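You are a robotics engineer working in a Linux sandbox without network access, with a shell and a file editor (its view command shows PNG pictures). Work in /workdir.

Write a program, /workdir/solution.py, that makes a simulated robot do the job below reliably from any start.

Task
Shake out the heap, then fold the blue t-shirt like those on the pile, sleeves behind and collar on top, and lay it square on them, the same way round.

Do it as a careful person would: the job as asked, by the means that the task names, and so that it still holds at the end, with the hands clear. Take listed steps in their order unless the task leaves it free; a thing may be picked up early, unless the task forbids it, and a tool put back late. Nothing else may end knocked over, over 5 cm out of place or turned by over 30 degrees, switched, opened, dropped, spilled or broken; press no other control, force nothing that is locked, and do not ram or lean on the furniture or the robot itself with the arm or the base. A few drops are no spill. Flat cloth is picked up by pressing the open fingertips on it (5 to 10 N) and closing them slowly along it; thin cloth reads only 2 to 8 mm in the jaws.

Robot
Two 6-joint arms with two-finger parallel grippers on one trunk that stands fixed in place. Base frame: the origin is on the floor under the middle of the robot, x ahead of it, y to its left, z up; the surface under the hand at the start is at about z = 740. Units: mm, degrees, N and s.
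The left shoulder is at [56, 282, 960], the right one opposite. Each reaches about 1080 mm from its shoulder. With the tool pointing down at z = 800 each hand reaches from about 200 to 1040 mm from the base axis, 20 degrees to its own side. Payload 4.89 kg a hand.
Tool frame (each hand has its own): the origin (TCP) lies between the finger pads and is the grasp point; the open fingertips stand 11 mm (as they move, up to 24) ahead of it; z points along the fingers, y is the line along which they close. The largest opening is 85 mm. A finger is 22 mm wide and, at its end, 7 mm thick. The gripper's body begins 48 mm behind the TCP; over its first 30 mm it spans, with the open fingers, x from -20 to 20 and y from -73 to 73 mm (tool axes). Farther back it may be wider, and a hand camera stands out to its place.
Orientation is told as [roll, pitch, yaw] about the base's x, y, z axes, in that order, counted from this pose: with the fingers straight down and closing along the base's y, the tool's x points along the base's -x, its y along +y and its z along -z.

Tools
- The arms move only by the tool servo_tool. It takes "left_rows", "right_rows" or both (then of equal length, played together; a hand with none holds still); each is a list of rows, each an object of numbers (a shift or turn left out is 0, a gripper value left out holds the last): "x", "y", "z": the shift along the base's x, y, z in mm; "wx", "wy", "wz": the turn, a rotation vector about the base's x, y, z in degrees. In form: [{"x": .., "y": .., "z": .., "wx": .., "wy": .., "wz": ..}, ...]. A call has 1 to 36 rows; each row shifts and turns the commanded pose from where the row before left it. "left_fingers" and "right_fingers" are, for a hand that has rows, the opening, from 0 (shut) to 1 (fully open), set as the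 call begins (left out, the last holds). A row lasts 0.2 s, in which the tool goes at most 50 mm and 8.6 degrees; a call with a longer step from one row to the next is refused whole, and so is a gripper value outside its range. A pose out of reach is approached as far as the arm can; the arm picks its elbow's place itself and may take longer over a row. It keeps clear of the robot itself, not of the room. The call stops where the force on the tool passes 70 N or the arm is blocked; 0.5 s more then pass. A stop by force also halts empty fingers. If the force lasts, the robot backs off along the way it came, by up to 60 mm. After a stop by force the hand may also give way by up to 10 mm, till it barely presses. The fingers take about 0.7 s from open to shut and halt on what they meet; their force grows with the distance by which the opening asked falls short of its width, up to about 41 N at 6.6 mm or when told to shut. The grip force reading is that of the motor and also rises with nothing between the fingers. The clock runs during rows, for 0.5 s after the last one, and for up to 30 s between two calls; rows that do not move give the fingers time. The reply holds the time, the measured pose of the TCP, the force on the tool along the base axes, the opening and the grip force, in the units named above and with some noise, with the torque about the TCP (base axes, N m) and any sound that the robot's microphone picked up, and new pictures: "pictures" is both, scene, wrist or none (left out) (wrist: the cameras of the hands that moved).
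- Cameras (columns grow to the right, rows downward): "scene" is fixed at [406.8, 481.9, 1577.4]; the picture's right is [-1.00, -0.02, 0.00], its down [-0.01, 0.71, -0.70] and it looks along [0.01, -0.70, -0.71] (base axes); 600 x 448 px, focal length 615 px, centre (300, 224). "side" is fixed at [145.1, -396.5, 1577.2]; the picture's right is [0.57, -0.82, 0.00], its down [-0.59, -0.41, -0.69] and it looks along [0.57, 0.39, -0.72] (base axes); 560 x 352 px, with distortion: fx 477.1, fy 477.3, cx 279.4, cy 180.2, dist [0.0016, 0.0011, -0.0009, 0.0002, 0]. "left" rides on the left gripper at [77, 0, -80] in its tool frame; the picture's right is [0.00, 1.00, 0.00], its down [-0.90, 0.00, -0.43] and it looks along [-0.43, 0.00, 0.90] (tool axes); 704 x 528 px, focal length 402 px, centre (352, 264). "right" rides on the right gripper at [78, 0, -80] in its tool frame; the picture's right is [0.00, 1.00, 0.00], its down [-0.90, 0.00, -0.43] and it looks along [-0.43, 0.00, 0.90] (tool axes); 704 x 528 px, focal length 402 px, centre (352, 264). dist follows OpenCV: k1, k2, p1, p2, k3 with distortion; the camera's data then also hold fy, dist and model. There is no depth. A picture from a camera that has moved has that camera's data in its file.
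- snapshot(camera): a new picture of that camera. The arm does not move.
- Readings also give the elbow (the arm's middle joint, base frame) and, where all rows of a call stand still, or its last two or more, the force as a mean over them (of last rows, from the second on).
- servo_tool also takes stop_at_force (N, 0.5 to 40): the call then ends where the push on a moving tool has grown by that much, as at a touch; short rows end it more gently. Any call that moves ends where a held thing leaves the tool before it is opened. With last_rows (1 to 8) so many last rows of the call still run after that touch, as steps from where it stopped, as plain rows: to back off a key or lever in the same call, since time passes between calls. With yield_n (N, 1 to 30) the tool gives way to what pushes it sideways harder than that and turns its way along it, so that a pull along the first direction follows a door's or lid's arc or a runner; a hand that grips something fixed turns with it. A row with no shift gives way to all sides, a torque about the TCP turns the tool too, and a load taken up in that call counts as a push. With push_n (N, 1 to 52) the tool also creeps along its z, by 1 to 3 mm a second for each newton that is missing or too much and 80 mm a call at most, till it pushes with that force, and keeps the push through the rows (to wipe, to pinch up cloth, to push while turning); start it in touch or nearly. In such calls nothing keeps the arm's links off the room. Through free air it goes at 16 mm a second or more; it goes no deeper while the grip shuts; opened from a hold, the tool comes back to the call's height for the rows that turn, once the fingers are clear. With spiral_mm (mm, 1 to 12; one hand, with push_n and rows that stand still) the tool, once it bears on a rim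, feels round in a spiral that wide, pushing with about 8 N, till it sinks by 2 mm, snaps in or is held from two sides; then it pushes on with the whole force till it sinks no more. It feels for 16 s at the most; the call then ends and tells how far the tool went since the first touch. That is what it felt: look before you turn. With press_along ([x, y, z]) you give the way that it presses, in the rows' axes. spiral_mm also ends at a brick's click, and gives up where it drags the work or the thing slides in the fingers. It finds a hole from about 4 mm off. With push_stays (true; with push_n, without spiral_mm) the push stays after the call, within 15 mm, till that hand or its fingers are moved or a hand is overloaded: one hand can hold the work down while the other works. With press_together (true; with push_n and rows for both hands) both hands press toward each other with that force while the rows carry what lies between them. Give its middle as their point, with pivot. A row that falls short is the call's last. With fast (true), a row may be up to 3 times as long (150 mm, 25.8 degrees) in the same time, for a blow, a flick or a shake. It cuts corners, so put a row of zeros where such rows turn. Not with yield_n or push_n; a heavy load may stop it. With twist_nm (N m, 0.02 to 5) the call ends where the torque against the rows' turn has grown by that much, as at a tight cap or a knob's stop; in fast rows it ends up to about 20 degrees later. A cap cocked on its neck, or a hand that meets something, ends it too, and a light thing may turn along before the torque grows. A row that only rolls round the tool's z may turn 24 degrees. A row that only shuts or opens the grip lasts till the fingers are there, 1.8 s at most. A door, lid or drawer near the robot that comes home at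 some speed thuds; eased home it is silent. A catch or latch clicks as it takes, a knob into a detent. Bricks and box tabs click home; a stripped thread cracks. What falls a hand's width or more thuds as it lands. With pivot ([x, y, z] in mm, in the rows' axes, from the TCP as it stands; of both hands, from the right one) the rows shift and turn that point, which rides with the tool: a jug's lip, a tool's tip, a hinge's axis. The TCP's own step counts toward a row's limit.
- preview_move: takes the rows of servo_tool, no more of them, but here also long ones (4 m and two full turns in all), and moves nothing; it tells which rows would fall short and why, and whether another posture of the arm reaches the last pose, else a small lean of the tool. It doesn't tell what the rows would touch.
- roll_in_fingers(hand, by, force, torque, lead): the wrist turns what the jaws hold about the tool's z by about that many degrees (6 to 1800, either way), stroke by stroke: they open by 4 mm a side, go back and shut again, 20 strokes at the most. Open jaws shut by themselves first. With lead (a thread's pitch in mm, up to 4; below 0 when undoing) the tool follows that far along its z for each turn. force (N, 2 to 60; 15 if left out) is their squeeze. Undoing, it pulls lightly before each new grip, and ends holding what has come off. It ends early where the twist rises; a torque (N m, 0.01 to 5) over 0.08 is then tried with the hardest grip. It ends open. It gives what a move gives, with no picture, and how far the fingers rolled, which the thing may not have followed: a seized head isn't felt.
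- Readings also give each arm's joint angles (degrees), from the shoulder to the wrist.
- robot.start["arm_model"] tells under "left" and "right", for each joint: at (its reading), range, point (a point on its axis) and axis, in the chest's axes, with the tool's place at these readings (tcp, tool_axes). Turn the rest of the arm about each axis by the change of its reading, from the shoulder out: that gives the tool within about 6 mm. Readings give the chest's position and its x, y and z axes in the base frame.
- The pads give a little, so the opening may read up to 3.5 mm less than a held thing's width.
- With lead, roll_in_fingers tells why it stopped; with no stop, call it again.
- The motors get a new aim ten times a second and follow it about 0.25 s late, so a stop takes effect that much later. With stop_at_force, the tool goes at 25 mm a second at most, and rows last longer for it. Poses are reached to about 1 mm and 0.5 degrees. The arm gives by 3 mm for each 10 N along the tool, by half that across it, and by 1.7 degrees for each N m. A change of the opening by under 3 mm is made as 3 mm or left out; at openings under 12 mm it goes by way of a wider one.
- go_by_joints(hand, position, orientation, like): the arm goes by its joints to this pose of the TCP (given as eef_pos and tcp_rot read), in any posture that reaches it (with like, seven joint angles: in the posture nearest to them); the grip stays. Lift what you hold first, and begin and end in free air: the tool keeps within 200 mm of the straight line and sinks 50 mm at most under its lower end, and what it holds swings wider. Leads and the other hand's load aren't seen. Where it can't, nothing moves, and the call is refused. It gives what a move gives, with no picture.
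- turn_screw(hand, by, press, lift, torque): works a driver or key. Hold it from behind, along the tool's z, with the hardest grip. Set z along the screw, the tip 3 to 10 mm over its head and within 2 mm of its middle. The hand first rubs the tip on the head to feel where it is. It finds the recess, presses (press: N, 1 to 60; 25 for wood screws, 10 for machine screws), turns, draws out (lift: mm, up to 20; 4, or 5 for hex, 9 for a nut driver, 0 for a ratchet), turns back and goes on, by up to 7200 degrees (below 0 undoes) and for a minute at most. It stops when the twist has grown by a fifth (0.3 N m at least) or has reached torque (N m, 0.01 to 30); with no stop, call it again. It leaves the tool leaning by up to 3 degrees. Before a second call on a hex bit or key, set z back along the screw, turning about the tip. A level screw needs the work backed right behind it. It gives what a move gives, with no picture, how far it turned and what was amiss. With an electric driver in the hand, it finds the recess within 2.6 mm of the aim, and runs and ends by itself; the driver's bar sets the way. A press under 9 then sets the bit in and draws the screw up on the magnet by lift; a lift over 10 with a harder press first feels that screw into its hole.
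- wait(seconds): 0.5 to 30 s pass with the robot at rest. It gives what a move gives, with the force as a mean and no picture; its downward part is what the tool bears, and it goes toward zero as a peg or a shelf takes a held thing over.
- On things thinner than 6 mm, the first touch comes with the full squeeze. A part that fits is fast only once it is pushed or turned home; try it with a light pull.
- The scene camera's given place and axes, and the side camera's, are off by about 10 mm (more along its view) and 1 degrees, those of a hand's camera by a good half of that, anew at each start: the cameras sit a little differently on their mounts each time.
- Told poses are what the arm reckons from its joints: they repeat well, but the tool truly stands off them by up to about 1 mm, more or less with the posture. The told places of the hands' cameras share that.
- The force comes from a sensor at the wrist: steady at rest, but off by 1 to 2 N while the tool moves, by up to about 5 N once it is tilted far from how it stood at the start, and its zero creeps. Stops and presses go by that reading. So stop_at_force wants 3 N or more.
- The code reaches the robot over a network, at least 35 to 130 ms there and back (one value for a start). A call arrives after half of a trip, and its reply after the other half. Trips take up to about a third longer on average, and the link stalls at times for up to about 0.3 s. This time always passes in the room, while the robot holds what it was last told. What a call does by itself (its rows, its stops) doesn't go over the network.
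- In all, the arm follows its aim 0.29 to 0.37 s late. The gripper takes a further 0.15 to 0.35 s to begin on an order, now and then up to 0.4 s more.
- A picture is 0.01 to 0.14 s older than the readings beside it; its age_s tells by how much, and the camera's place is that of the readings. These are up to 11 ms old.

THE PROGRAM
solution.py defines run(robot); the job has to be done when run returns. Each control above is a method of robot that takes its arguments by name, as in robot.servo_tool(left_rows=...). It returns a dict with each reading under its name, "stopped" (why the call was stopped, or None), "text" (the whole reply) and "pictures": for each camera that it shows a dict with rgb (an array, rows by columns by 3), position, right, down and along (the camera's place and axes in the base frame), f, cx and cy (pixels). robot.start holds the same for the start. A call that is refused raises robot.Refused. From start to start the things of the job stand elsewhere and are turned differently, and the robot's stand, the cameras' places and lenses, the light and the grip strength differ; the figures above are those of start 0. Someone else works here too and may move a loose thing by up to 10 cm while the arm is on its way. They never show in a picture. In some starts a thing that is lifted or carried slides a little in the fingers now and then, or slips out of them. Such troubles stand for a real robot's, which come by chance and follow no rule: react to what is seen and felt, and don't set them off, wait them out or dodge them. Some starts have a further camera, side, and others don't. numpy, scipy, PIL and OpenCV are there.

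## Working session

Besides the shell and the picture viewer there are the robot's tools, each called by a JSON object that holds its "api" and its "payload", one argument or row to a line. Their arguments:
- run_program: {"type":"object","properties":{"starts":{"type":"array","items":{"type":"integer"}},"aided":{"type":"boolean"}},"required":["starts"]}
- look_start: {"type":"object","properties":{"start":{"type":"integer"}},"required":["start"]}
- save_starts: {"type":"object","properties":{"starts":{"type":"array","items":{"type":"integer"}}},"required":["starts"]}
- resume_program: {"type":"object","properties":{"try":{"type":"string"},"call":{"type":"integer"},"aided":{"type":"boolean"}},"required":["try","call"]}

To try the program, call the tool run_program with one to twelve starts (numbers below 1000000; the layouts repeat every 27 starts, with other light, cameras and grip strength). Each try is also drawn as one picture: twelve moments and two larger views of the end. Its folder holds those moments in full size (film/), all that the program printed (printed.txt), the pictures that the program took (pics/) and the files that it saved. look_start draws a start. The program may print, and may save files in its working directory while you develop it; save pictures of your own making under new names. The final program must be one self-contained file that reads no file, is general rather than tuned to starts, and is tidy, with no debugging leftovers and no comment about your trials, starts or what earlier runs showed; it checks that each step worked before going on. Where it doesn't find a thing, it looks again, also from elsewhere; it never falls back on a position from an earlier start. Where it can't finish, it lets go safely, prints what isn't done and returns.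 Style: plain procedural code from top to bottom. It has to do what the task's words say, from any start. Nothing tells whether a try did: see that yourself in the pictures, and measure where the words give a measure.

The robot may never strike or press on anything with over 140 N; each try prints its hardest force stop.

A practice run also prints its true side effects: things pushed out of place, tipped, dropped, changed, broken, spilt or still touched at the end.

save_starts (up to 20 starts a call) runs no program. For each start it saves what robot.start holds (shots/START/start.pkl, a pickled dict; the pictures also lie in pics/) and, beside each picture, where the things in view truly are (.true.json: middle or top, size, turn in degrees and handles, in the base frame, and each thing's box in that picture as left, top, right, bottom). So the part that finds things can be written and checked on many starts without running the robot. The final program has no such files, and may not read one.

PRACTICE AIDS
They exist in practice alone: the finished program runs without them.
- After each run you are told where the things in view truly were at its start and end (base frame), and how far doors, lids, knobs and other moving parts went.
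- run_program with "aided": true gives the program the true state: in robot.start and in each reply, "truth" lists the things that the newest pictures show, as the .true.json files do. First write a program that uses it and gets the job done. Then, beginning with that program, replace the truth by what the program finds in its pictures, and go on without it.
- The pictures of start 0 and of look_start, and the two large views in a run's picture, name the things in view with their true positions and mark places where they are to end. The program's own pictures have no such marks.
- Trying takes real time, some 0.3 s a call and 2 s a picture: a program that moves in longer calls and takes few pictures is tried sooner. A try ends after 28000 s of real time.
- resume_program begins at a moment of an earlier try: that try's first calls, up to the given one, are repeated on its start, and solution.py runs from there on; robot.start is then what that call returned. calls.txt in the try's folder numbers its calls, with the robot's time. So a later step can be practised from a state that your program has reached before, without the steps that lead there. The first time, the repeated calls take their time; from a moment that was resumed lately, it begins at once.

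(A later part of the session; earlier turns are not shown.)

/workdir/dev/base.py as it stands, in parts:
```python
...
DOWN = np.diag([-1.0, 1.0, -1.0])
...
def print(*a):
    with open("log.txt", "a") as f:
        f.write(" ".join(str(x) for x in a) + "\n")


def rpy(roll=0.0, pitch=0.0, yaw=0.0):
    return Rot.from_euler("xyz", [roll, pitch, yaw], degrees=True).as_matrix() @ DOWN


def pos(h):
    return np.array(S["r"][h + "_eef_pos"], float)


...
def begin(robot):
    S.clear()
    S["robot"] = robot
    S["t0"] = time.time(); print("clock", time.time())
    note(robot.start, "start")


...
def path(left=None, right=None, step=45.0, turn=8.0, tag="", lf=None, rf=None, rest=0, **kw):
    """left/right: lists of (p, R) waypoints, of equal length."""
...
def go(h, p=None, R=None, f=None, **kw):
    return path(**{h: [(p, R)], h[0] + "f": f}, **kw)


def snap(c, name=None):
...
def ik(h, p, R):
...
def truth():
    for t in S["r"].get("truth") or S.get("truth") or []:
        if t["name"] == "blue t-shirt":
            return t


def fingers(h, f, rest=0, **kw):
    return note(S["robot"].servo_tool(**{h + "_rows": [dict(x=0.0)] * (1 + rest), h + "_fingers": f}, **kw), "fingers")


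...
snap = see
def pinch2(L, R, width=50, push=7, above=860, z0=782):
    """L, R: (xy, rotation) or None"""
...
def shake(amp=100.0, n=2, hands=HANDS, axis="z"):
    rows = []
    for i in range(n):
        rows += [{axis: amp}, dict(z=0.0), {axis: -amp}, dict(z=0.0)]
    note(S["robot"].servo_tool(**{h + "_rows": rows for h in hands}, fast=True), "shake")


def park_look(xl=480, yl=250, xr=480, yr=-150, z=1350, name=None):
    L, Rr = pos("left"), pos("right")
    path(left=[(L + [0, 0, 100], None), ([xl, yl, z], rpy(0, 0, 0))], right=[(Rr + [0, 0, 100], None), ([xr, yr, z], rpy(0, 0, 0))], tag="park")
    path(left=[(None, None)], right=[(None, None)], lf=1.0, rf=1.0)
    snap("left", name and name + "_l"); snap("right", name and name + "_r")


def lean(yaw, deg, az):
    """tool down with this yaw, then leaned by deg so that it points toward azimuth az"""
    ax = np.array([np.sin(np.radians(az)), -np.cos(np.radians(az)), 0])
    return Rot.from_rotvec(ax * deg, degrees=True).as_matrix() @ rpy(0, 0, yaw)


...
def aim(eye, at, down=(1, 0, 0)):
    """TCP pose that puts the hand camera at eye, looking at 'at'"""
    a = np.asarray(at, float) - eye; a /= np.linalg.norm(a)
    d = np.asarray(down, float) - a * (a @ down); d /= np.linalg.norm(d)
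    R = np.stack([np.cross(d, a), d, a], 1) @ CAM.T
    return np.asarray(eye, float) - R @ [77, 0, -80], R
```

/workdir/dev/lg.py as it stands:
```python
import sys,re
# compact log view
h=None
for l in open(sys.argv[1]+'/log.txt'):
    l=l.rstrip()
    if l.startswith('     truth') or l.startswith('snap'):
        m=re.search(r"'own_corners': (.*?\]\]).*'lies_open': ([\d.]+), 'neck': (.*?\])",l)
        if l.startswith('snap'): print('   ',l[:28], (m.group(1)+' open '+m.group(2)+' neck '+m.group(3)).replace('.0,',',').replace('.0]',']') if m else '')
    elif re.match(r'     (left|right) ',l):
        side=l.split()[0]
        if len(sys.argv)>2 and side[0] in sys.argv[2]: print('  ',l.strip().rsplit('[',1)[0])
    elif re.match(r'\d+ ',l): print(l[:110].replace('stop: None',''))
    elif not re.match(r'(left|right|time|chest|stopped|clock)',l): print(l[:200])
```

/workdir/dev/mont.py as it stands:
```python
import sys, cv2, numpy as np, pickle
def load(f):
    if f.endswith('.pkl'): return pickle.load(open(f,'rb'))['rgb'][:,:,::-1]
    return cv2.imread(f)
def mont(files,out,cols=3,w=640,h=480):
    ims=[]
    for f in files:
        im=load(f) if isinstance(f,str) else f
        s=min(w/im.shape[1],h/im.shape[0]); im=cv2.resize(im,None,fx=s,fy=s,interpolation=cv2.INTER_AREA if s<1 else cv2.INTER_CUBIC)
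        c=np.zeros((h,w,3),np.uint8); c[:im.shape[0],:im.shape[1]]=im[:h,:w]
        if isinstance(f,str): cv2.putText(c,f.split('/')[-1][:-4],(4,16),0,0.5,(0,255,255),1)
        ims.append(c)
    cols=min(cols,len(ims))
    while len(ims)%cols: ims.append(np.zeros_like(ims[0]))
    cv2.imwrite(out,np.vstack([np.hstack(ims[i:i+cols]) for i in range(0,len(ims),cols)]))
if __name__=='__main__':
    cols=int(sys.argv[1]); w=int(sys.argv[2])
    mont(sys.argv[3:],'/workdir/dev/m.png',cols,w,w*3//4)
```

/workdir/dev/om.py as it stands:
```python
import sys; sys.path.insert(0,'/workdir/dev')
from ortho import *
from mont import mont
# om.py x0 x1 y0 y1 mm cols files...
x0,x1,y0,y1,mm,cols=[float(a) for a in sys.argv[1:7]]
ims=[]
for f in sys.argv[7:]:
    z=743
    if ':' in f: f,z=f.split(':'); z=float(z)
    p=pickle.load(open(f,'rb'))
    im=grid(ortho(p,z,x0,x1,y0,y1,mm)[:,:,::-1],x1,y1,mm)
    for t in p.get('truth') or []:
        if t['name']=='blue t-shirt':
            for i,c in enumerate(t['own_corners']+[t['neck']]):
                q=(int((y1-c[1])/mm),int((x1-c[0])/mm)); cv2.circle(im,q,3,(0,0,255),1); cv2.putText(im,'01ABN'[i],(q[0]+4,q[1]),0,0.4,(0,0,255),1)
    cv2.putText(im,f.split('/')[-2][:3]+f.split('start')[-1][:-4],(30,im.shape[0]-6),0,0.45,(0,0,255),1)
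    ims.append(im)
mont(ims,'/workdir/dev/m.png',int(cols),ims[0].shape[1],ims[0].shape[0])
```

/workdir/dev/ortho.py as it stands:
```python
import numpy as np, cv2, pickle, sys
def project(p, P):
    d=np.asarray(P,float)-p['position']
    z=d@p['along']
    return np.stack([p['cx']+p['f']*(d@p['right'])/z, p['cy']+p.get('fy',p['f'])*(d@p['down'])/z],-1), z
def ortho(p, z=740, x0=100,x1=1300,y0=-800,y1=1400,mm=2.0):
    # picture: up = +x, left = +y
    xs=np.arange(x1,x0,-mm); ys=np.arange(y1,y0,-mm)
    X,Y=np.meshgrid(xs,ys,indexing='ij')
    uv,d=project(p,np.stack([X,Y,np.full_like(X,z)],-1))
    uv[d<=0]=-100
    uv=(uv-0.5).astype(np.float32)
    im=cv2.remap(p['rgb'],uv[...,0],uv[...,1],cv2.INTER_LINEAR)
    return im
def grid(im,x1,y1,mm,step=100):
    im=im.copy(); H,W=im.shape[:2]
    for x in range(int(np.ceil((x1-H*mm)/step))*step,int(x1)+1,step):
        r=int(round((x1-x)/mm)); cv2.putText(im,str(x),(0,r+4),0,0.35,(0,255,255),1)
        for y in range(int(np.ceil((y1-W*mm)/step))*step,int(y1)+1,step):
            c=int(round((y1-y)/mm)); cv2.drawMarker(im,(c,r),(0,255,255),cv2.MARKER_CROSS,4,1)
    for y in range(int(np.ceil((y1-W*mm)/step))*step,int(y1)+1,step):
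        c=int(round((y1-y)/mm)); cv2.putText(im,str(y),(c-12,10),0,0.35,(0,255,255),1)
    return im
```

View /workdir/dev/m.png

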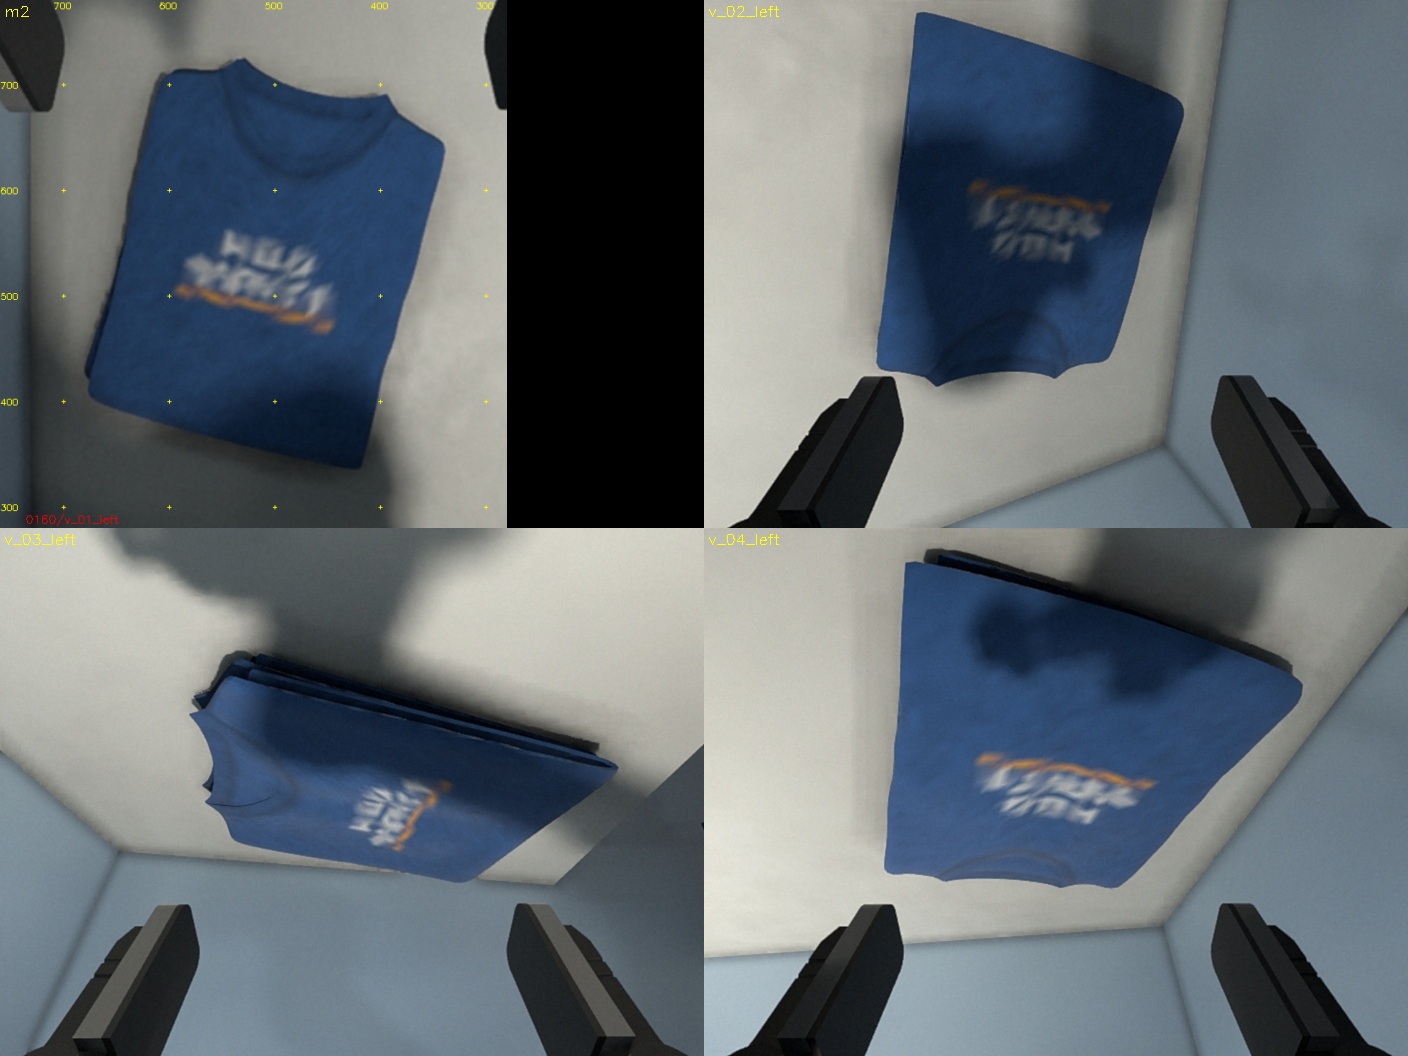

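```bash
cd /workdir && cat > dev/e13.py <<'EOF'
def run(robot):
    begin(robot)
    pinch2(([473, 358], rpy(0, 0, -40)), ([858, -82], rpy(0, 0, -36)), width=40)
    V = rpy(0, 0, -90); W = rpy(0, 0, -83)
    path(left=[([500, 330, 1000], rpy(0, 0, -55)), ([480, 210, 1310], W)],
         right=[([780, -150, 1000], rpy(0, 0, -55)), ([410, -330, 1310], W)], tag="lift")
    path(left=[([486, 260, 1310], None)], right=[([404, -380, 1310], None)], tag="stretch", stop_at_force=3)
    L, Rr = pos("left"), pos("right")
    path(left=[(L - [0, 4, 0], None)], right=[(Rr + [0, 4, 0], None)])
    shake(-60.0, 2)
    snap("scene")
    d = pos("left") - pos("right"); d[2] = 0
    P = [np.array(p, float) for p in ([340, -345, 1280], [380, -345, 1190], [790, -345, 790], [810, -345, 772])]
    path(left=[(p + d, W) for p in P], right=[(p, W) for p in P], tag="lay", step=35)
    snap("scene")
    path(left=[(None, None)], right=[(None, None)], lf=0.4, rf=0.4, rest=1)
    park_look(name="a")
EOF
cat dev/base.py dev/e13.py > solution.py
```

```text
(no output)
```

{"api": "resume_program", "payload": {
  "try": "009_start10",
  "call": 28,
  "aided": true
}}

```text
start 10: the program ran to its end; ended at 93 s after 16 calls; force stops 0; side effects: none; picture: runs/017_start10/film.png
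truly, at the start (base frame, mm): blue t-shirt middle [670.0, -36.0, 784.0], its own corners (two of the hem, then the upper outer ends) [[577.0, -50.0, 744.0], [680.0, -16.0, 742.0], [598.0, -169.0, 752.0], [598.0, 20.0, 741.0]], the middle of its top edge [783.0, -61.0, 744.0], 12% lying open
truly, at the end (base frame, mm): blue t-shirt middle [660.0, -50.0, 742.0], its own corners (two of the hem, then the upper outer ends) [[908.0, 315.0, 744.0], [439.0, 281.0, 742.0], [375.0, -229.0, 674.0], [709.0, -171.0, 749.0]], the middle of its top edge [684.0, -356.0, 742.0], 84% lying open
```

```bash
cd /workdir && python3 dev/lg.py runs/017_start10 lr | cut -c1-150 | sed -n '11,31p'; python3 dev/om.py 300 1000 -450 420 1.3 2 runs/017_start10/v_a_l.pkl runs/017_start10/v_a_r.pkl
```

```text
   left [473.1, 357.5, 768.2] [0.0, 0.0, -39.9] F [-0.1, 1.0, 1.9] w 40.5 0.4 
   right [858.0, -82.2, 764.8] [-0.1, 0.3, -36.4] F [0.0, 0.1, 2.0] w 40.5 0.3 
5 shut t=67.9 real=78 
   left [473.3, 357.0, 768.7] [0.0, -0.1, -39.9] F [-0.7, 0.2, 5.8] w 3.2 43.2 
   right [858.1, -82.3, 766.1] [-0.2, 0.0, -36.4] F [-0.9, 0.2, 6.9] w 3.7 13.0 
6 lift t=72.3 real=111 
   left [479.2, 210.4, 1306.6] [-0.3, 0.2, -82.7] F [0.3, 0.0, -1.4] w 3.2 42.3 
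   right [409.7, -329.3, 1305.0] [0.2, 0.2, -82.8] F [0.3, 0.7, -0.9] w 3.7 13.1 
7 stretch t=75.4 real=129 stop: stopped in row 2 (left hand): the force on the tool changed by as much as was 
   left [485.8, 259.0, 1309.4] [0.0, -0.2, -83.1] F [-0.6, -3.0, -0.6] w 3.2 42.8 
   right [404.6, -378.8, 1310.9] [0.1, 0.3, -82.7] F [0.7, 3.4, -0.5] w 3.7 13.3 
8  t=76.3 real=134 
   left [485.6, 255.1, 1309.9] [0.0, -0.2, -83.1] F [0.2, -1.0, -1.1] w 3.2 42.5 
   right [405.4, -375.4, 1310.6] [0.1, 0.2, -82.7] F [0.8, 2.3, -0.3] w 3.7 13.2 
9 shake t=78.7 real=148 
   left [485.9, 255.6, 1309.9] [-0.2, 0.2, -83.0] F [-0.5, -1.4, -1.1] w 3.2 42.3 
   right [404.9, -375.0, 1310.8] [0.1, 0.2, -82.7] F [0.5, 2.9, -0.7] w 3.7 13.0 
    snap scene None real=149 [{' [[488, 280, 1273], [465, 191, 833], [395, -321, 787], [437, -218, 1127]] open 0.08 neck [402, -405, 1158]
10 lay t=84.3 real=188 
   left [890.3, 284.8, 773.3] [0.0, -0.1, -83.0] F [-1.2, -1.8, 0.4] w 3.2 42.5 
   right [809.0, -344.9, 773.4] [-0.1, -0.1, -83.1] F [0.4, 2.7, 0.3] w 3.7 12.8 
```

View /workdir/dev/m.png

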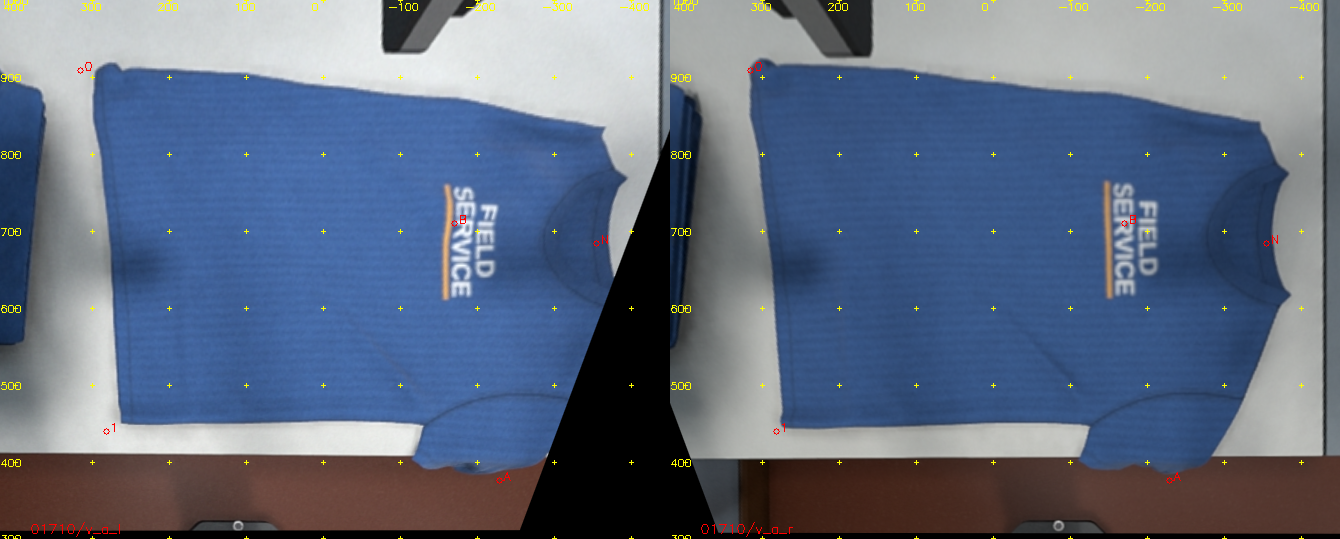

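```bash
cd /workdir && sed -n '36,45p' runs/017_start10/calls.txt; cat > dev/e14.py <<'EOF'
def tuck(dx, h, end, stretch=5):
    L, Rr = pos("left"), pos("right")
    L[1] += stretch; Rr[1] -= stretch
    z = 768
    P = [(0, 790), (dx * 0.5, z + h * 0.56), (dx, z + h), (dx, z + h)]
    path(left=[([L[0] + a, L[1], b], None) for a, b in P], right=[([Rr[0] + a, Rr[1], b], None) for a, b in P], tag="up", step=35)
    snap("scene"); snap("side")
    P = [(dx * 0.5, z + h * 0.42), (end - dx * 0.1 * -1, z + 12), (end, z + 5)]
    path(left=[([L[0] + a, L[1], b], None) for a, b in P], right=[([Rr[0] + a, Rr[1], b], None) for a, b in P], tag="down", step=25)
    path(left=[(None, None)], right=[(None, None)], lf=0.35, rf=0.35, rest=1)
def run(robot):
    begin(robot)
    V = rpy(0, 0, -90)
    fingers("left", 0.47)
    go("left", pos("left") + [0, 0, 60])
    pinch2(([812, 276], V), None, width=40, above=830)
    go("right", None, V)
    tuck(-225, 225, 0)
    park_look(name="a")
    t = truth()
    C, N = np.array(t["own_corners"][1]), np.array(t["neck"])
    pinch2(([C[0] + 106, C[1] - 22], V), ([N[0] + 5 - 132, N[1] + 20], V), width=40)
    tuck(225, 225, 0)
    park_look(name="b")
EOF
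cat dev/base.py dev/e14.py > solution.py
```

```text
36 78.7 s servo_tool
37 78.8 s snapshot
38 84.3 s servo_tool
39 84.4 s snapshot
40 85.9 s servo_tool
41 90.3 s servo_tool
42 92.4 s servo_tool
43 92.5 s snapshot
44 92.6 s snapshot
```

{"api": "resume_program", "payload": {
  "try": "017_start10",
  "call": 39,
  "aided": true
}}

```text
start 10: the program ran to its end; ended at 139 s after 28 calls; force stops 0; side effects: none; picture: runs/018_start10/film.png
truly, at the start (base frame, mm): blue t-shirt middle [670.0, -36.0, 784.0], its own corners (two of the hem, then the upper outer ends) [[577.0, -50.0, 744.0], [680.0, -16.0, 742.0], [598.0, -169.0, 752.0], [598.0, 20.0, 741.0]], the middle of its top edge [783.0, -61.0, 744.0], 12% lying open
truly, at the end (base frame, mm): blue t-shirt middle [690.0, -69.0, 748.0], its own corners (two of the hem, then the upper outer ends) [[818.0, 305.0, 743.0], [660.0, 282.0, 743.0], [646.0, -252.0, 741.0], [672.0, -197.0, 741.0]], the middle of its top edge [669.0, -379.0, 742.0], 51% lying open
```

```bash
cd /workdir && python3 dev/lg.py runs/018_start10 lr | cut -c1-150 | grep -A2 -E "shut|up|down" | grep -v "^--"; python3 dev/om.py 380 950 -450 420 1.3 2 runs/018_start10/v_a_l.pkl runs/018_start10/v_a_r.pkl runs/018_start10/v_b_l.pkl runs/018_start10/v_b_r.pkl
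```

```text
6 shut t=96.0 real=78 
   left [812.4, 275.9, 768.7] [-0.1, 0.0, -90.2] F [-0.2, -0.3, 6.3] w 3.7 9.2 
   right [809.5, -345.4, 773.0] [0.0, -0.1, -83.1] F [0.5, 0.9, 0.0] w 3.7 13.1 
8 up t=100.1 real=107 
   left [587.3, 281.0, 989.0] [-0.2, 0.0, -90.2] F [0.5, 0.1, -0.4] w 3.7 7.7 
   right [584.5, -350.5, 992.5] [0.0, -0.1, -89.9] F [0.8, 1.5, -0.5] w 3.7 13.0 
9 down t=103.8 real=133 
   left [812.5, 281.2, 773.1] [-0.1, 0.0, -89.9] F [-0.6, 0.1, -0.2] w 3.7 7.6 
   right [809.4, -349.9, 772.6] [-0.1, -0.1, -89.9] F [0.2, 0.1, 0.0] w 3.7 13.0 
16 shut t=124.6 real=229 
   left [572.3, 258.8, 766.4] [0.5, -0.1, -89.8] F [-0.2, 0.4, 7.0] w 3.7 9.7 
   right [552.3, -355.3, 766.5] [0.1, -0.1, -90.1] F [0.4, 0.6, 7.8] w 3.7 42.7 
17 up t=127.7 real=265 
   left [796.4, 263.6, 989.8] [0.3, -0.1, -89.8] F [0.0, 0.2, -1.1] w 3.7 9.4 
   right [776.8, -360.1, 990.4] [-0.1, -0.1, -90.1] F [0.0, 0.8, -0.4] w 3.2 42.8 
18 down t=131.3 real=314 
   left [572.7, 263.4, 773.3] [0.5, -0.1, -89.8] F [0.6, 0.6, 0.4] w 3.7 9.1 
   right [552.6, -360.3, 773.5] [0.1, -0.1, -90.1] F [1.0, 0.5, 1.1] w 3.2 43.5 
```

View /workdir/dev/m.png

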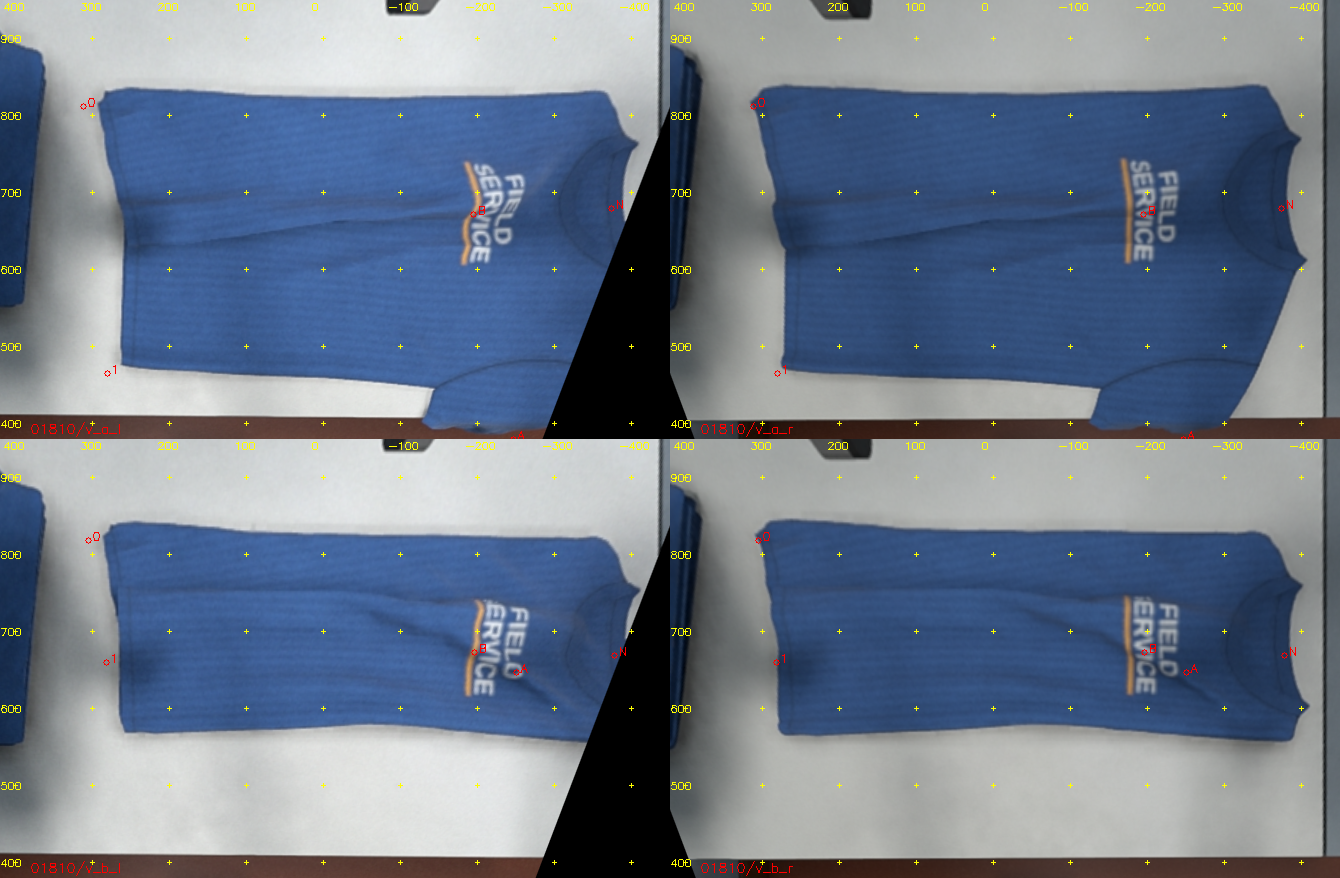

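```bash
cd /workdir && python3 dev/lg.py runs/018_start10 | grep snap | cut -c1-170; ls runs/018_start10/*.pkl;  python3 dev/mont.py 2 600 runs/018_start10/v_0*.pkl
```

```text
    snap scene None real=109 [{' [[585, 314, 963], [465, 280, 742], [384, -225, 653], [607, -208, 795]] open 0.38 neck [566, -376, 842]
    snap side None real=110 [{'n [[586, 314, 963], [465, 280, 742], [384, -225, 653], [609, -208, 795]] open 0.38 neck [567, -377, 842]
    snap left a_l real=158 [{'na [[811, 312, 742], [465, 280, 742], [379, -247, 667], [671, -196, 741]] open 0.73 neck [679, -375, 742]
    snap right a_r real=158 [{'n [[811, 312, 742], [465, 280, 742], [379, -247, 667], [671, -196, 741]] open 0.73 neck [679, -375, 742]
    snap scene None real=267 [{' [[818, 308, 743], [780, 283, 872], [697, -260, 752], [676, -200, 754]] open 0.21 neck [778, -375, 850]
    snap side None real=269 [{'n [[818, 308, 743], [780, 283, 872], [697, -260, 752], [676, -200, 754]] open 0.22 neck [778, -375, 851]
    snap left b_l real=335 [{'na [[818, 305, 743], [660, 282, 743], [646, -252, 741], [672, -197, 741]] open 0.51 neck [669, -379, 742]
    snap right b_r real=336 [{'n [[818, 305, 743], [660, 282, 743], [646, -252, 741], [672, -197, 741]] open 0.51 neck [669, -379, 742]
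runs/018_start10/v_01_scene.pkl
runs/018_start10/v_02_side.pkl
runs/018_start10/v_05_scene.pkl
runs/018_start10/v_06_side.pkl
runs/018_start10/v_a_l.pkl
runs/018_start10/v_a_r.pkl
runs/018_start10/v_b_l.pkl
runs/018_start10/v_b_r.pkl
```

View /workdir/dev/m.png

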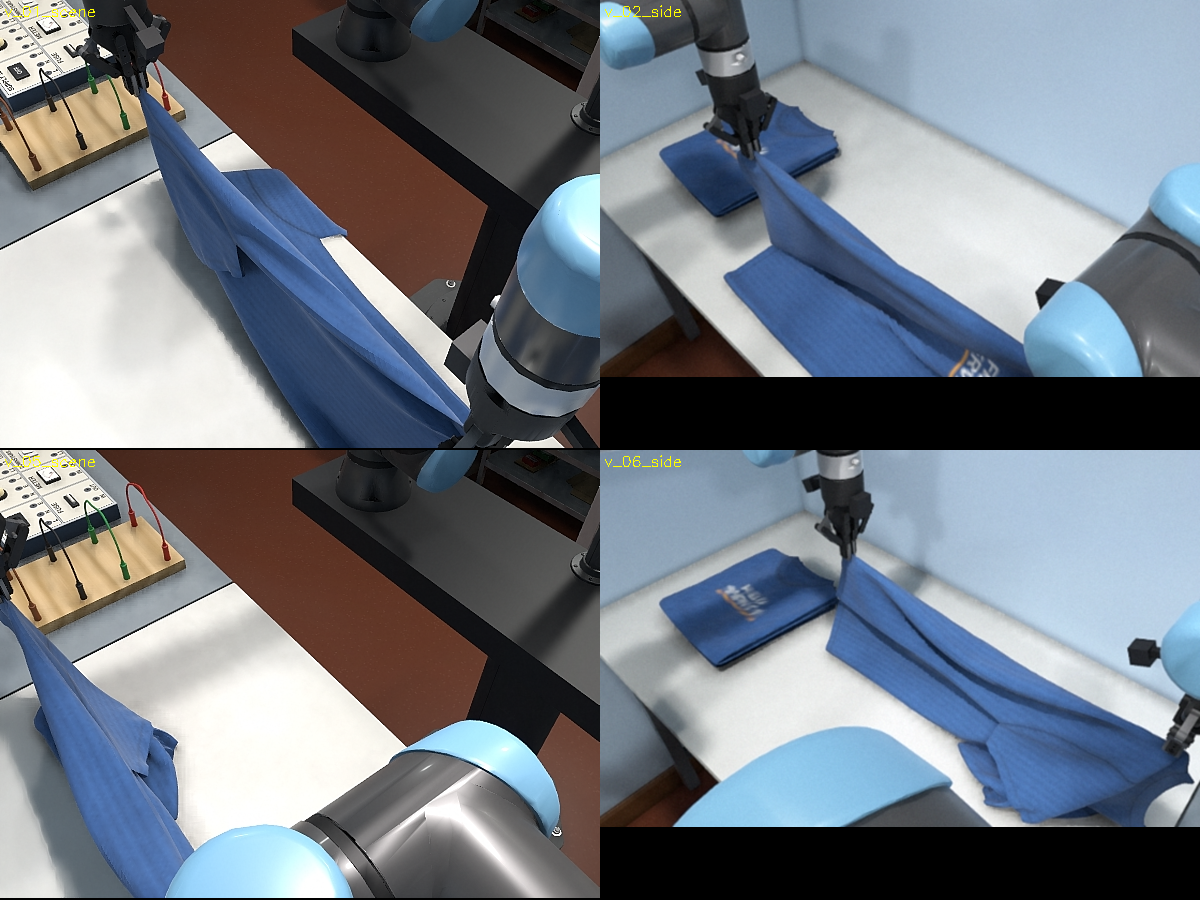

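```bash
cd /workdir && tail -1 runs/018_start10/calls.txt; cat > dev/e15.py <<'EOF'
def run(robot):
    begin(robot)
    V0 = rpy(0, 0, 0)
    path(left=[([812, 50, 1050], V0)], right=[([585, -100, 1050], V0)], tag="pre")
    pinch2(([810, -37], V0), ([592, -37], V0), width=40, z0=790)
    c = np.array([701, -37]); r = 109 + 6
    def pair(c, yaw, z, tilt=0):
        u = np.array([np.cos(np.radians(yaw)), np.sin(np.radians(yaw))])
        R = lean(yaw, tilt, yaw - 90)
        return ([*(c + r * u), z], R), ([*(c - r * u), z], R)
    W = [pair(c, 0, 800), pair(c, 0, 1170), pair(c, 30, 1170), pair(c, 60, 1170, 10), pair(c + [60, -60], 90, 1170, 25)]
    path(left=[w[0] for w in W], right=[w[1] for w in W], tag="lift", step=35)
    snap("scene"); snap("side")
    y = -230
    W = [pair(np.array([880, y]), 90, 1160, 45), pair(np.array([880, y]), 90, 1120, 45), pair(np.array([560, y]), 90, 815, 45), pair(np.array([490, y]), 90, 772, 45)]
    path(left=[w[0] for w in W], right=[w[1] for w in W], tag="lay", step=30)
    snap("scene")
    path(left=[(None, None)], right=[(None, None)], lf=0.3, rf=0.3, rest=1)
    L, Rr = pos("left"), pos("right")
    path(left=[(L + [-45, 0, 35], None)], right=[(Rr + [-45, 0, 35], None)], step=25)
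    park_look(xl=520, yl=200, xr=520, yr=-230, z=1250, name="a")
EOF
cat dev/base.py dev/e15.py > solution.py; python3 - <<'EOF'
import sys; sys.path.insert(0,'dev')
from base import *
import builtins
for h,p,R in [("left",[880,-115,1160],lean(90,45,0)),("right",[880,-345,1160],lean(90,45,0)),("left",[490,-115,772],lean(90,45,0)),("right",[490,-345,772],lean(90,45,0))]:
    builtins.print(h,p,ik(h,p,R))
EOF
```

```text
67 138.8 s snapshot
left [880, -115, 1160] (array([ 30.3,  63.3,   0. ,   9.6, 113.7, 110.9, 112.5]), 814)
right [880, -345, 1160] (array([ -5.2,  25.8,   0. ,  76.3, 147. ,  86.3, -93.7]), 643)
left [490, -115, 772] (array([ 51.1,  48.7,   0. , 104.8, 185.6, 123.4, 131.3]), 499)
right [490, -345, 772] (array([-13.7,  51. ,   0. , 154.4, 249.6,  80.4, -99.7]), 184)
```

```bash
cd /workdir && sed -i 's/y = -230/y = -200/; s/pair(np.array(\[560, y\]), 90, 815, 45), pair(np.array(\[490, y\]), 90, 772, 45)/pair(np.array([620, y]), 90, 815, 35), pair(np.array([550, y]), 90, 770, 35)/; s/np.array(\[880, y\]), 90, 1160, 45/np.array([900, y]), 90, 1160, 60/; s/np.array(\[880, y\]), 90, 1120, 45/np.array([900, y]), 90, 1100, 55/' dev/e15.py && cat dev/base.py dev/e15.py > solution.py; python3 - <<'EOF'
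import sys; sys.path.insert(0,'dev')
from base import *
import builtins
for h,p,R in [("left",[900,-85,1160],lean(90,60,0)),("left",[900,-85,1100],lean(90,55,0)),("right",[550,-315,772],lean(90,35,0))]:
    builtins.print(h,p,ik(h,p,R))
EOF
```

```text
left [900, -85, 1160] (array([ 29.1,  55.3,   0. ,  35.3, 147.2, 114.9, 105.6]), 779)
left [900, -85, 1100] (array([ 28.8,  56.1,   0. ,  39.2, 146.7, 113.2, 107.5]), 770)
right [550, -315, 772] (array([ -4.8,  35.8,   0. , 142.7, 213.3,  87.3, -93.9]), 263)
```

{"api": "resume_program", "payload": {
  "try": "018_start10",
  "call": 67,
  "aided": true
}}

```text
start 10: the program ran to its end; ended at 173 s after 16 calls; force stops 0; side effects: none; picture: runs/019_start10/film.png
truly, at the start (base frame, mm): blue t-shirt middle [670.0, -36.0, 784.0], its own corners (two of the hem, then the upper outer ends) [[577.0, -50.0, 744.0], [680.0, -16.0, 742.0], [598.0, -169.0, 752.0], [598.0, 20.0, 741.0]], the middle of its top edge [783.0, -61.0, 744.0], 12% lying open
truly, at the end (base frame, mm): blue t-shirt middle [722.0, -219.0, 755.0], its own corners (two of the hem, then the upper outer ends) [[803.0, -54.0, 741.0], [808.0, -314.0, 744.0], [826.0, -295.0, 741.0], [806.0, -77.0, 754.0]], the middle of its top edge [899.0, -277.0, 742.0], 33% lying open
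```

```bash
cd /workdir && python3 dev/lg.py runs/019_start10 lr | cut -c1-150 | grep -A3 -E "shut|lift|lay" | grep -v "^--";  python3 dev/om.py 480 1000 -450 50 1.0 1 runs/019_start10/v_a_r.pkl:752; cp dev/m.png dev/m2.png; python3 dev/mont.py 2 600 runs/019_start10/v_0*.pkl dev/m2.png
```

```text
6 shut t=153.9 real=55 
   left [811.2, -37.5, 768.0] [0.3, 0.0, -0.2] F [-0.6, 1.4, 6.7] w 2.8 5.1 
   right [592.5, -37.0, 768.3] [-0.1, -0.4, -0.1] F [1.0, -1.5, 7.2] w 3.9 11.2 
7 lift t=156.2 real=70 
   left [813.9, -35.4, 996.8] [-0.1, -0.5, -0.2] F [0.0, 0.4, -0.1] w 2.8 4.3 
   right [584.8, -37.3, 1032.8] [-0.1, 0.3, -0.1] F [0.6, 0.1, -1.3] w 3.9 10.8 
    snap scene None real=71 [{'n [[824, 119, 743], [601, 73, 742], [587, -54, 741], [752, -7, 741]] open 0.27 neck [641, -184, 742]
8 lay t=164.0 real=117 
   left [549.5, -84.7, 770.0] [-35.2, 0.2, 90.1] F [1.0, 0.8, 2.0] w 2.8 5.0 
   right [550.7, -314.6, 770.6] [-35.1, 0.3, 90.1] F [2.8, 0.4, 0.8] w 3.9 10.8 
    snap scene None real=118 [{' [[803, -54, 741], [808, -314, 744], [825, -295, 741], [806, -77, 755]] open 0.33 neck [899, -277, 742]
```

View /workdir/dev/m.png

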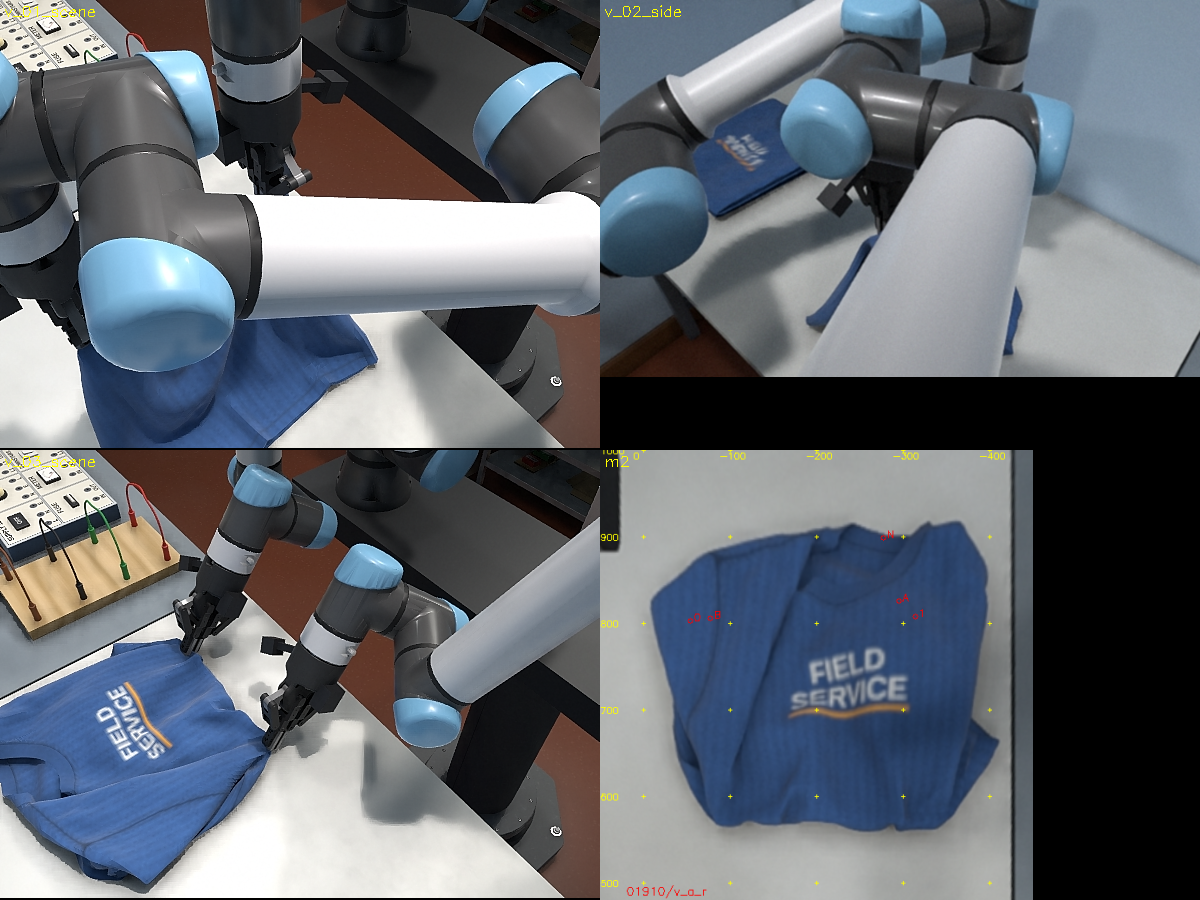

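```bash
cd /workdir && grep "stop: stopped" runs/019_start10/log.txt | tail -1 | cut -c1-400; cat > dev/e16.py <<'EOF'
def run(robot):
    begin(robot)
    for (x, y, yaw, w, push) in [(577, -230, 0, 45, 7), (590, -90, 0, 65, 10), (590, 50, -90, 45, 7), (580, 190, -45, 45, 7)]:
        R = rpy(0, 0, yaw)
        go("left", *aim([430, y + 330, 930], [640, y - 80, 720], (0.3, -1, 0.5)))
        pinch2(None, ([x, y], R), width=w, push=push, z0=790)
        go("right", [x + 10, y, 840], R, step=20)
        snap("left")
        go("right", [x, y, 775], R, step=20)
        fingers("right", w / 85)
        go("right", [x, y, 900], R)
EOF
cat dev/base.py dev/e16.py > solution.py; python3 - <<'EOF'
import sys; sys.path.insert(0,'dev')
from base import *
import builtins
for y in (-230,190):
    p,R=aim([430, y + 330, 930], [640, y - 80, 720], (0.3, -1, 0.5))
    builtins.print(p,Rot.from_matrix(R@DOWN).as_euler('xyz',degrees=True),ik('left',p,R))
EOF
```

```text
5 touch t=148.0 real=21 stop: stopped in row 2 (right hand): the force on the tool changed by as much as was asked; the commanded pose now lies on the row's line, as far along as the tool got
[473.6527642   -1.3169539  917.41782889] [ 14.12835798 -38.60503461 -76.88653188] (array([ 24.2,  16.1,   0. , 130.5, 183.1,  70.5, -41.2]), 344)
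[473.6527642  418.6830461  917.41782889] [ 14.12835798 -38.60503461 -76.88653188] (array([ -44.3,   -9.1,    0. ,  141.7,  124.7,   49.9, -119.1]), 270)
```

```bash
cd /workdir && grep -A12 "^7 lift" runs/019_start10/log.txt | grep -v truth | cut -c1-420 | head -8
```

```text
7 lift t=156.2 real=70 stop: None
     left [813.9, -35.4, 996.8] [-0.1, -0.5, -0.2] F [0.0, 0.4, -0.1] w 2.8 4.3 [22.4, 69.6, 0.0, 1.1, 71.2, 90.1, 22.2]
     right [584.8, -37.3, 1032.8] [-0.1, 0.3, -0.1] F [0.6, 0.1, -1.3] w 3.9 10.8 [24.2, 21.2, 0.0, 80.8, 101.6, 90.0, 24.3]
snap scene None real=71 [{'name': 'blue t-shirt', 'centre': [669.0, -36.0, 836.0], 'corners': [[512.0, 94.0, 754.0], [524.0, -202.0, 744.0], [791.0, -167.0, 741.0], [844.0, 113.0, 742.0]], 'top_z': 1021.0, 'own_corners': [[824.0, 119.0, 743.0], [601.0, 73.0, 742.0], [587.0, -54.0, 741.0], [752.0, -7.0, 741.0]], 'lies_open': 0.27, 'neck': [641.0, -184.0, 742.0]}]
snap side None real=73 [{'name': 'blue t-shirt', 'centre': [669.0, -36.0, 836.0], 'corners': [[512.0, 94.0, 754.0], [524.0, -202.0, 744.0], [791.0, -167.0, 741.0], [844.0, 113.0, 742.0]], 'top_z': 1021.0, 'own_corners': [[824.0, 119.0, 743.0], [601.0, 73.0, 742.0], [588.0, -53.0, 741.0], [752.0, -7.0, 741.0]], 'lies_open': 0.27, 'neck': [641.0, -184.0, 742.0]}]
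8 lay t=164.0 real=117 stop: None
     left [549.5, -84.7, 770.0] [-35.2, 0.2, 90.1] F [1.0, 0.8, 2.0] w 2.8 5.0 [42.7, 45.9, 0.0, 102.5, 175.9, 112.9, 127.2]
     right [550.7, -314.6, 770.6] [-35.1, 0.3, 90.1] F [2.8, 0.4, 0.8] w 3.9 10.8 [-4.6, 36.2, 0.0, 142.5, 213.7, 87.6, -94.1]
```

{"api": "resume_program", "payload": {
  "try": "018_start10",
  "call": 67,
  "aided": true
}}

```text
start 10: the program ran to its end; ended at 208 s after 36 calls; force stops 0; side effects: none; picture: runs/020_start10/film.png
truly, at the start (base frame, mm): blue t-shirt middle [670.0, -36.0, 784.0], its own corners (two of the hem, then the upper outer ends) [[577.0, -50.0, 744.0], [680.0, -16.0, 742.0], [598.0, -169.0, 752.0], [598.0, 20.0, 741.0]], the middle of its top edge [783.0, -61.0, 744.0], 12% lying open
truly, at the end (base frame, mm): blue t-shirt middle [678.0, -76.0, 749.0], its own corners (two of the hem, then the upper outer ends) [[789.0, 297.0, 743.0], [599.0, 221.0, 742.0], [644.0, -243.0, 741.0], [671.0, -191.0, 741.0]], the middle of its top edge [653.0, -364.0, 742.0], 50% lying open; folded blue t-shirt middle [724.0, 529.0, 769.0], turned -94.0 degrees; folded blue t-shirt middle [740.0, 527.0, 749.0], turned -97.0 degrees
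```

```bash
cd /workdir && python3 dev/lg.py runs/020_start10 r | cut -c1-150 | grep -A3 -E "shut" | grep -v "^--" | grep right; python3 - <<'EOF'
import sys,glob; sys.path.insert(0,'dev')
from mont import *
ims=[cv2.resize(load(f)[60:330,170:530],None,fx=1.8,fy=1.8,interpolation=cv2.INTER_CUBIC)[::-1,::-1] for f in sorted(glob.glob('runs/020_start10/v_0*.pkl'))]
mont(ims,'dev/m.png',2,648,486)
EOF
```

```text
   right [578.2, -230.0, 768.6] [-0.3, -0.2, -0.1] F [2.2, 1.0, 7.0] w 6.9 5.4 
   right [586.0, -229.8, 837.3] [0.1, 0.2, -0.1] F [1.1, 0.7, -0.7] w 3.9 42.6 
   right [590.7, -89.3, 768.8] [0.3, -0.2, 0.0] F [1.7, 1.1, 9.9] w 6.4 36.3 
   right [598.8, -90.8, 836.0] [-0.2, 0.2, 0.0] F [1.1, 0.1, -0.5] w 6.4 35.5 
   right [590.2, 50.5, 768.6] [0.3, -0.2, -90.0] F [1.6, 0.2, 6.4] w 4.4 42.5 
   right [599.2, 49.9, 836.5] [-0.3, 0.1, -89.9] F [0.5, 0.3, -0.8] w 4.4 42.6 
   right [580.7, 190.3, 768.9] [0.5, 0.2, -45.3] F [1.4, 0.8, 7.2] w 3.9 11.3 
   right [589.4, 189.1, 836.3] [-0.4, 0.1, -44.8] F [0.7, 0.7, -0.7] w 3.9 10.4 
```

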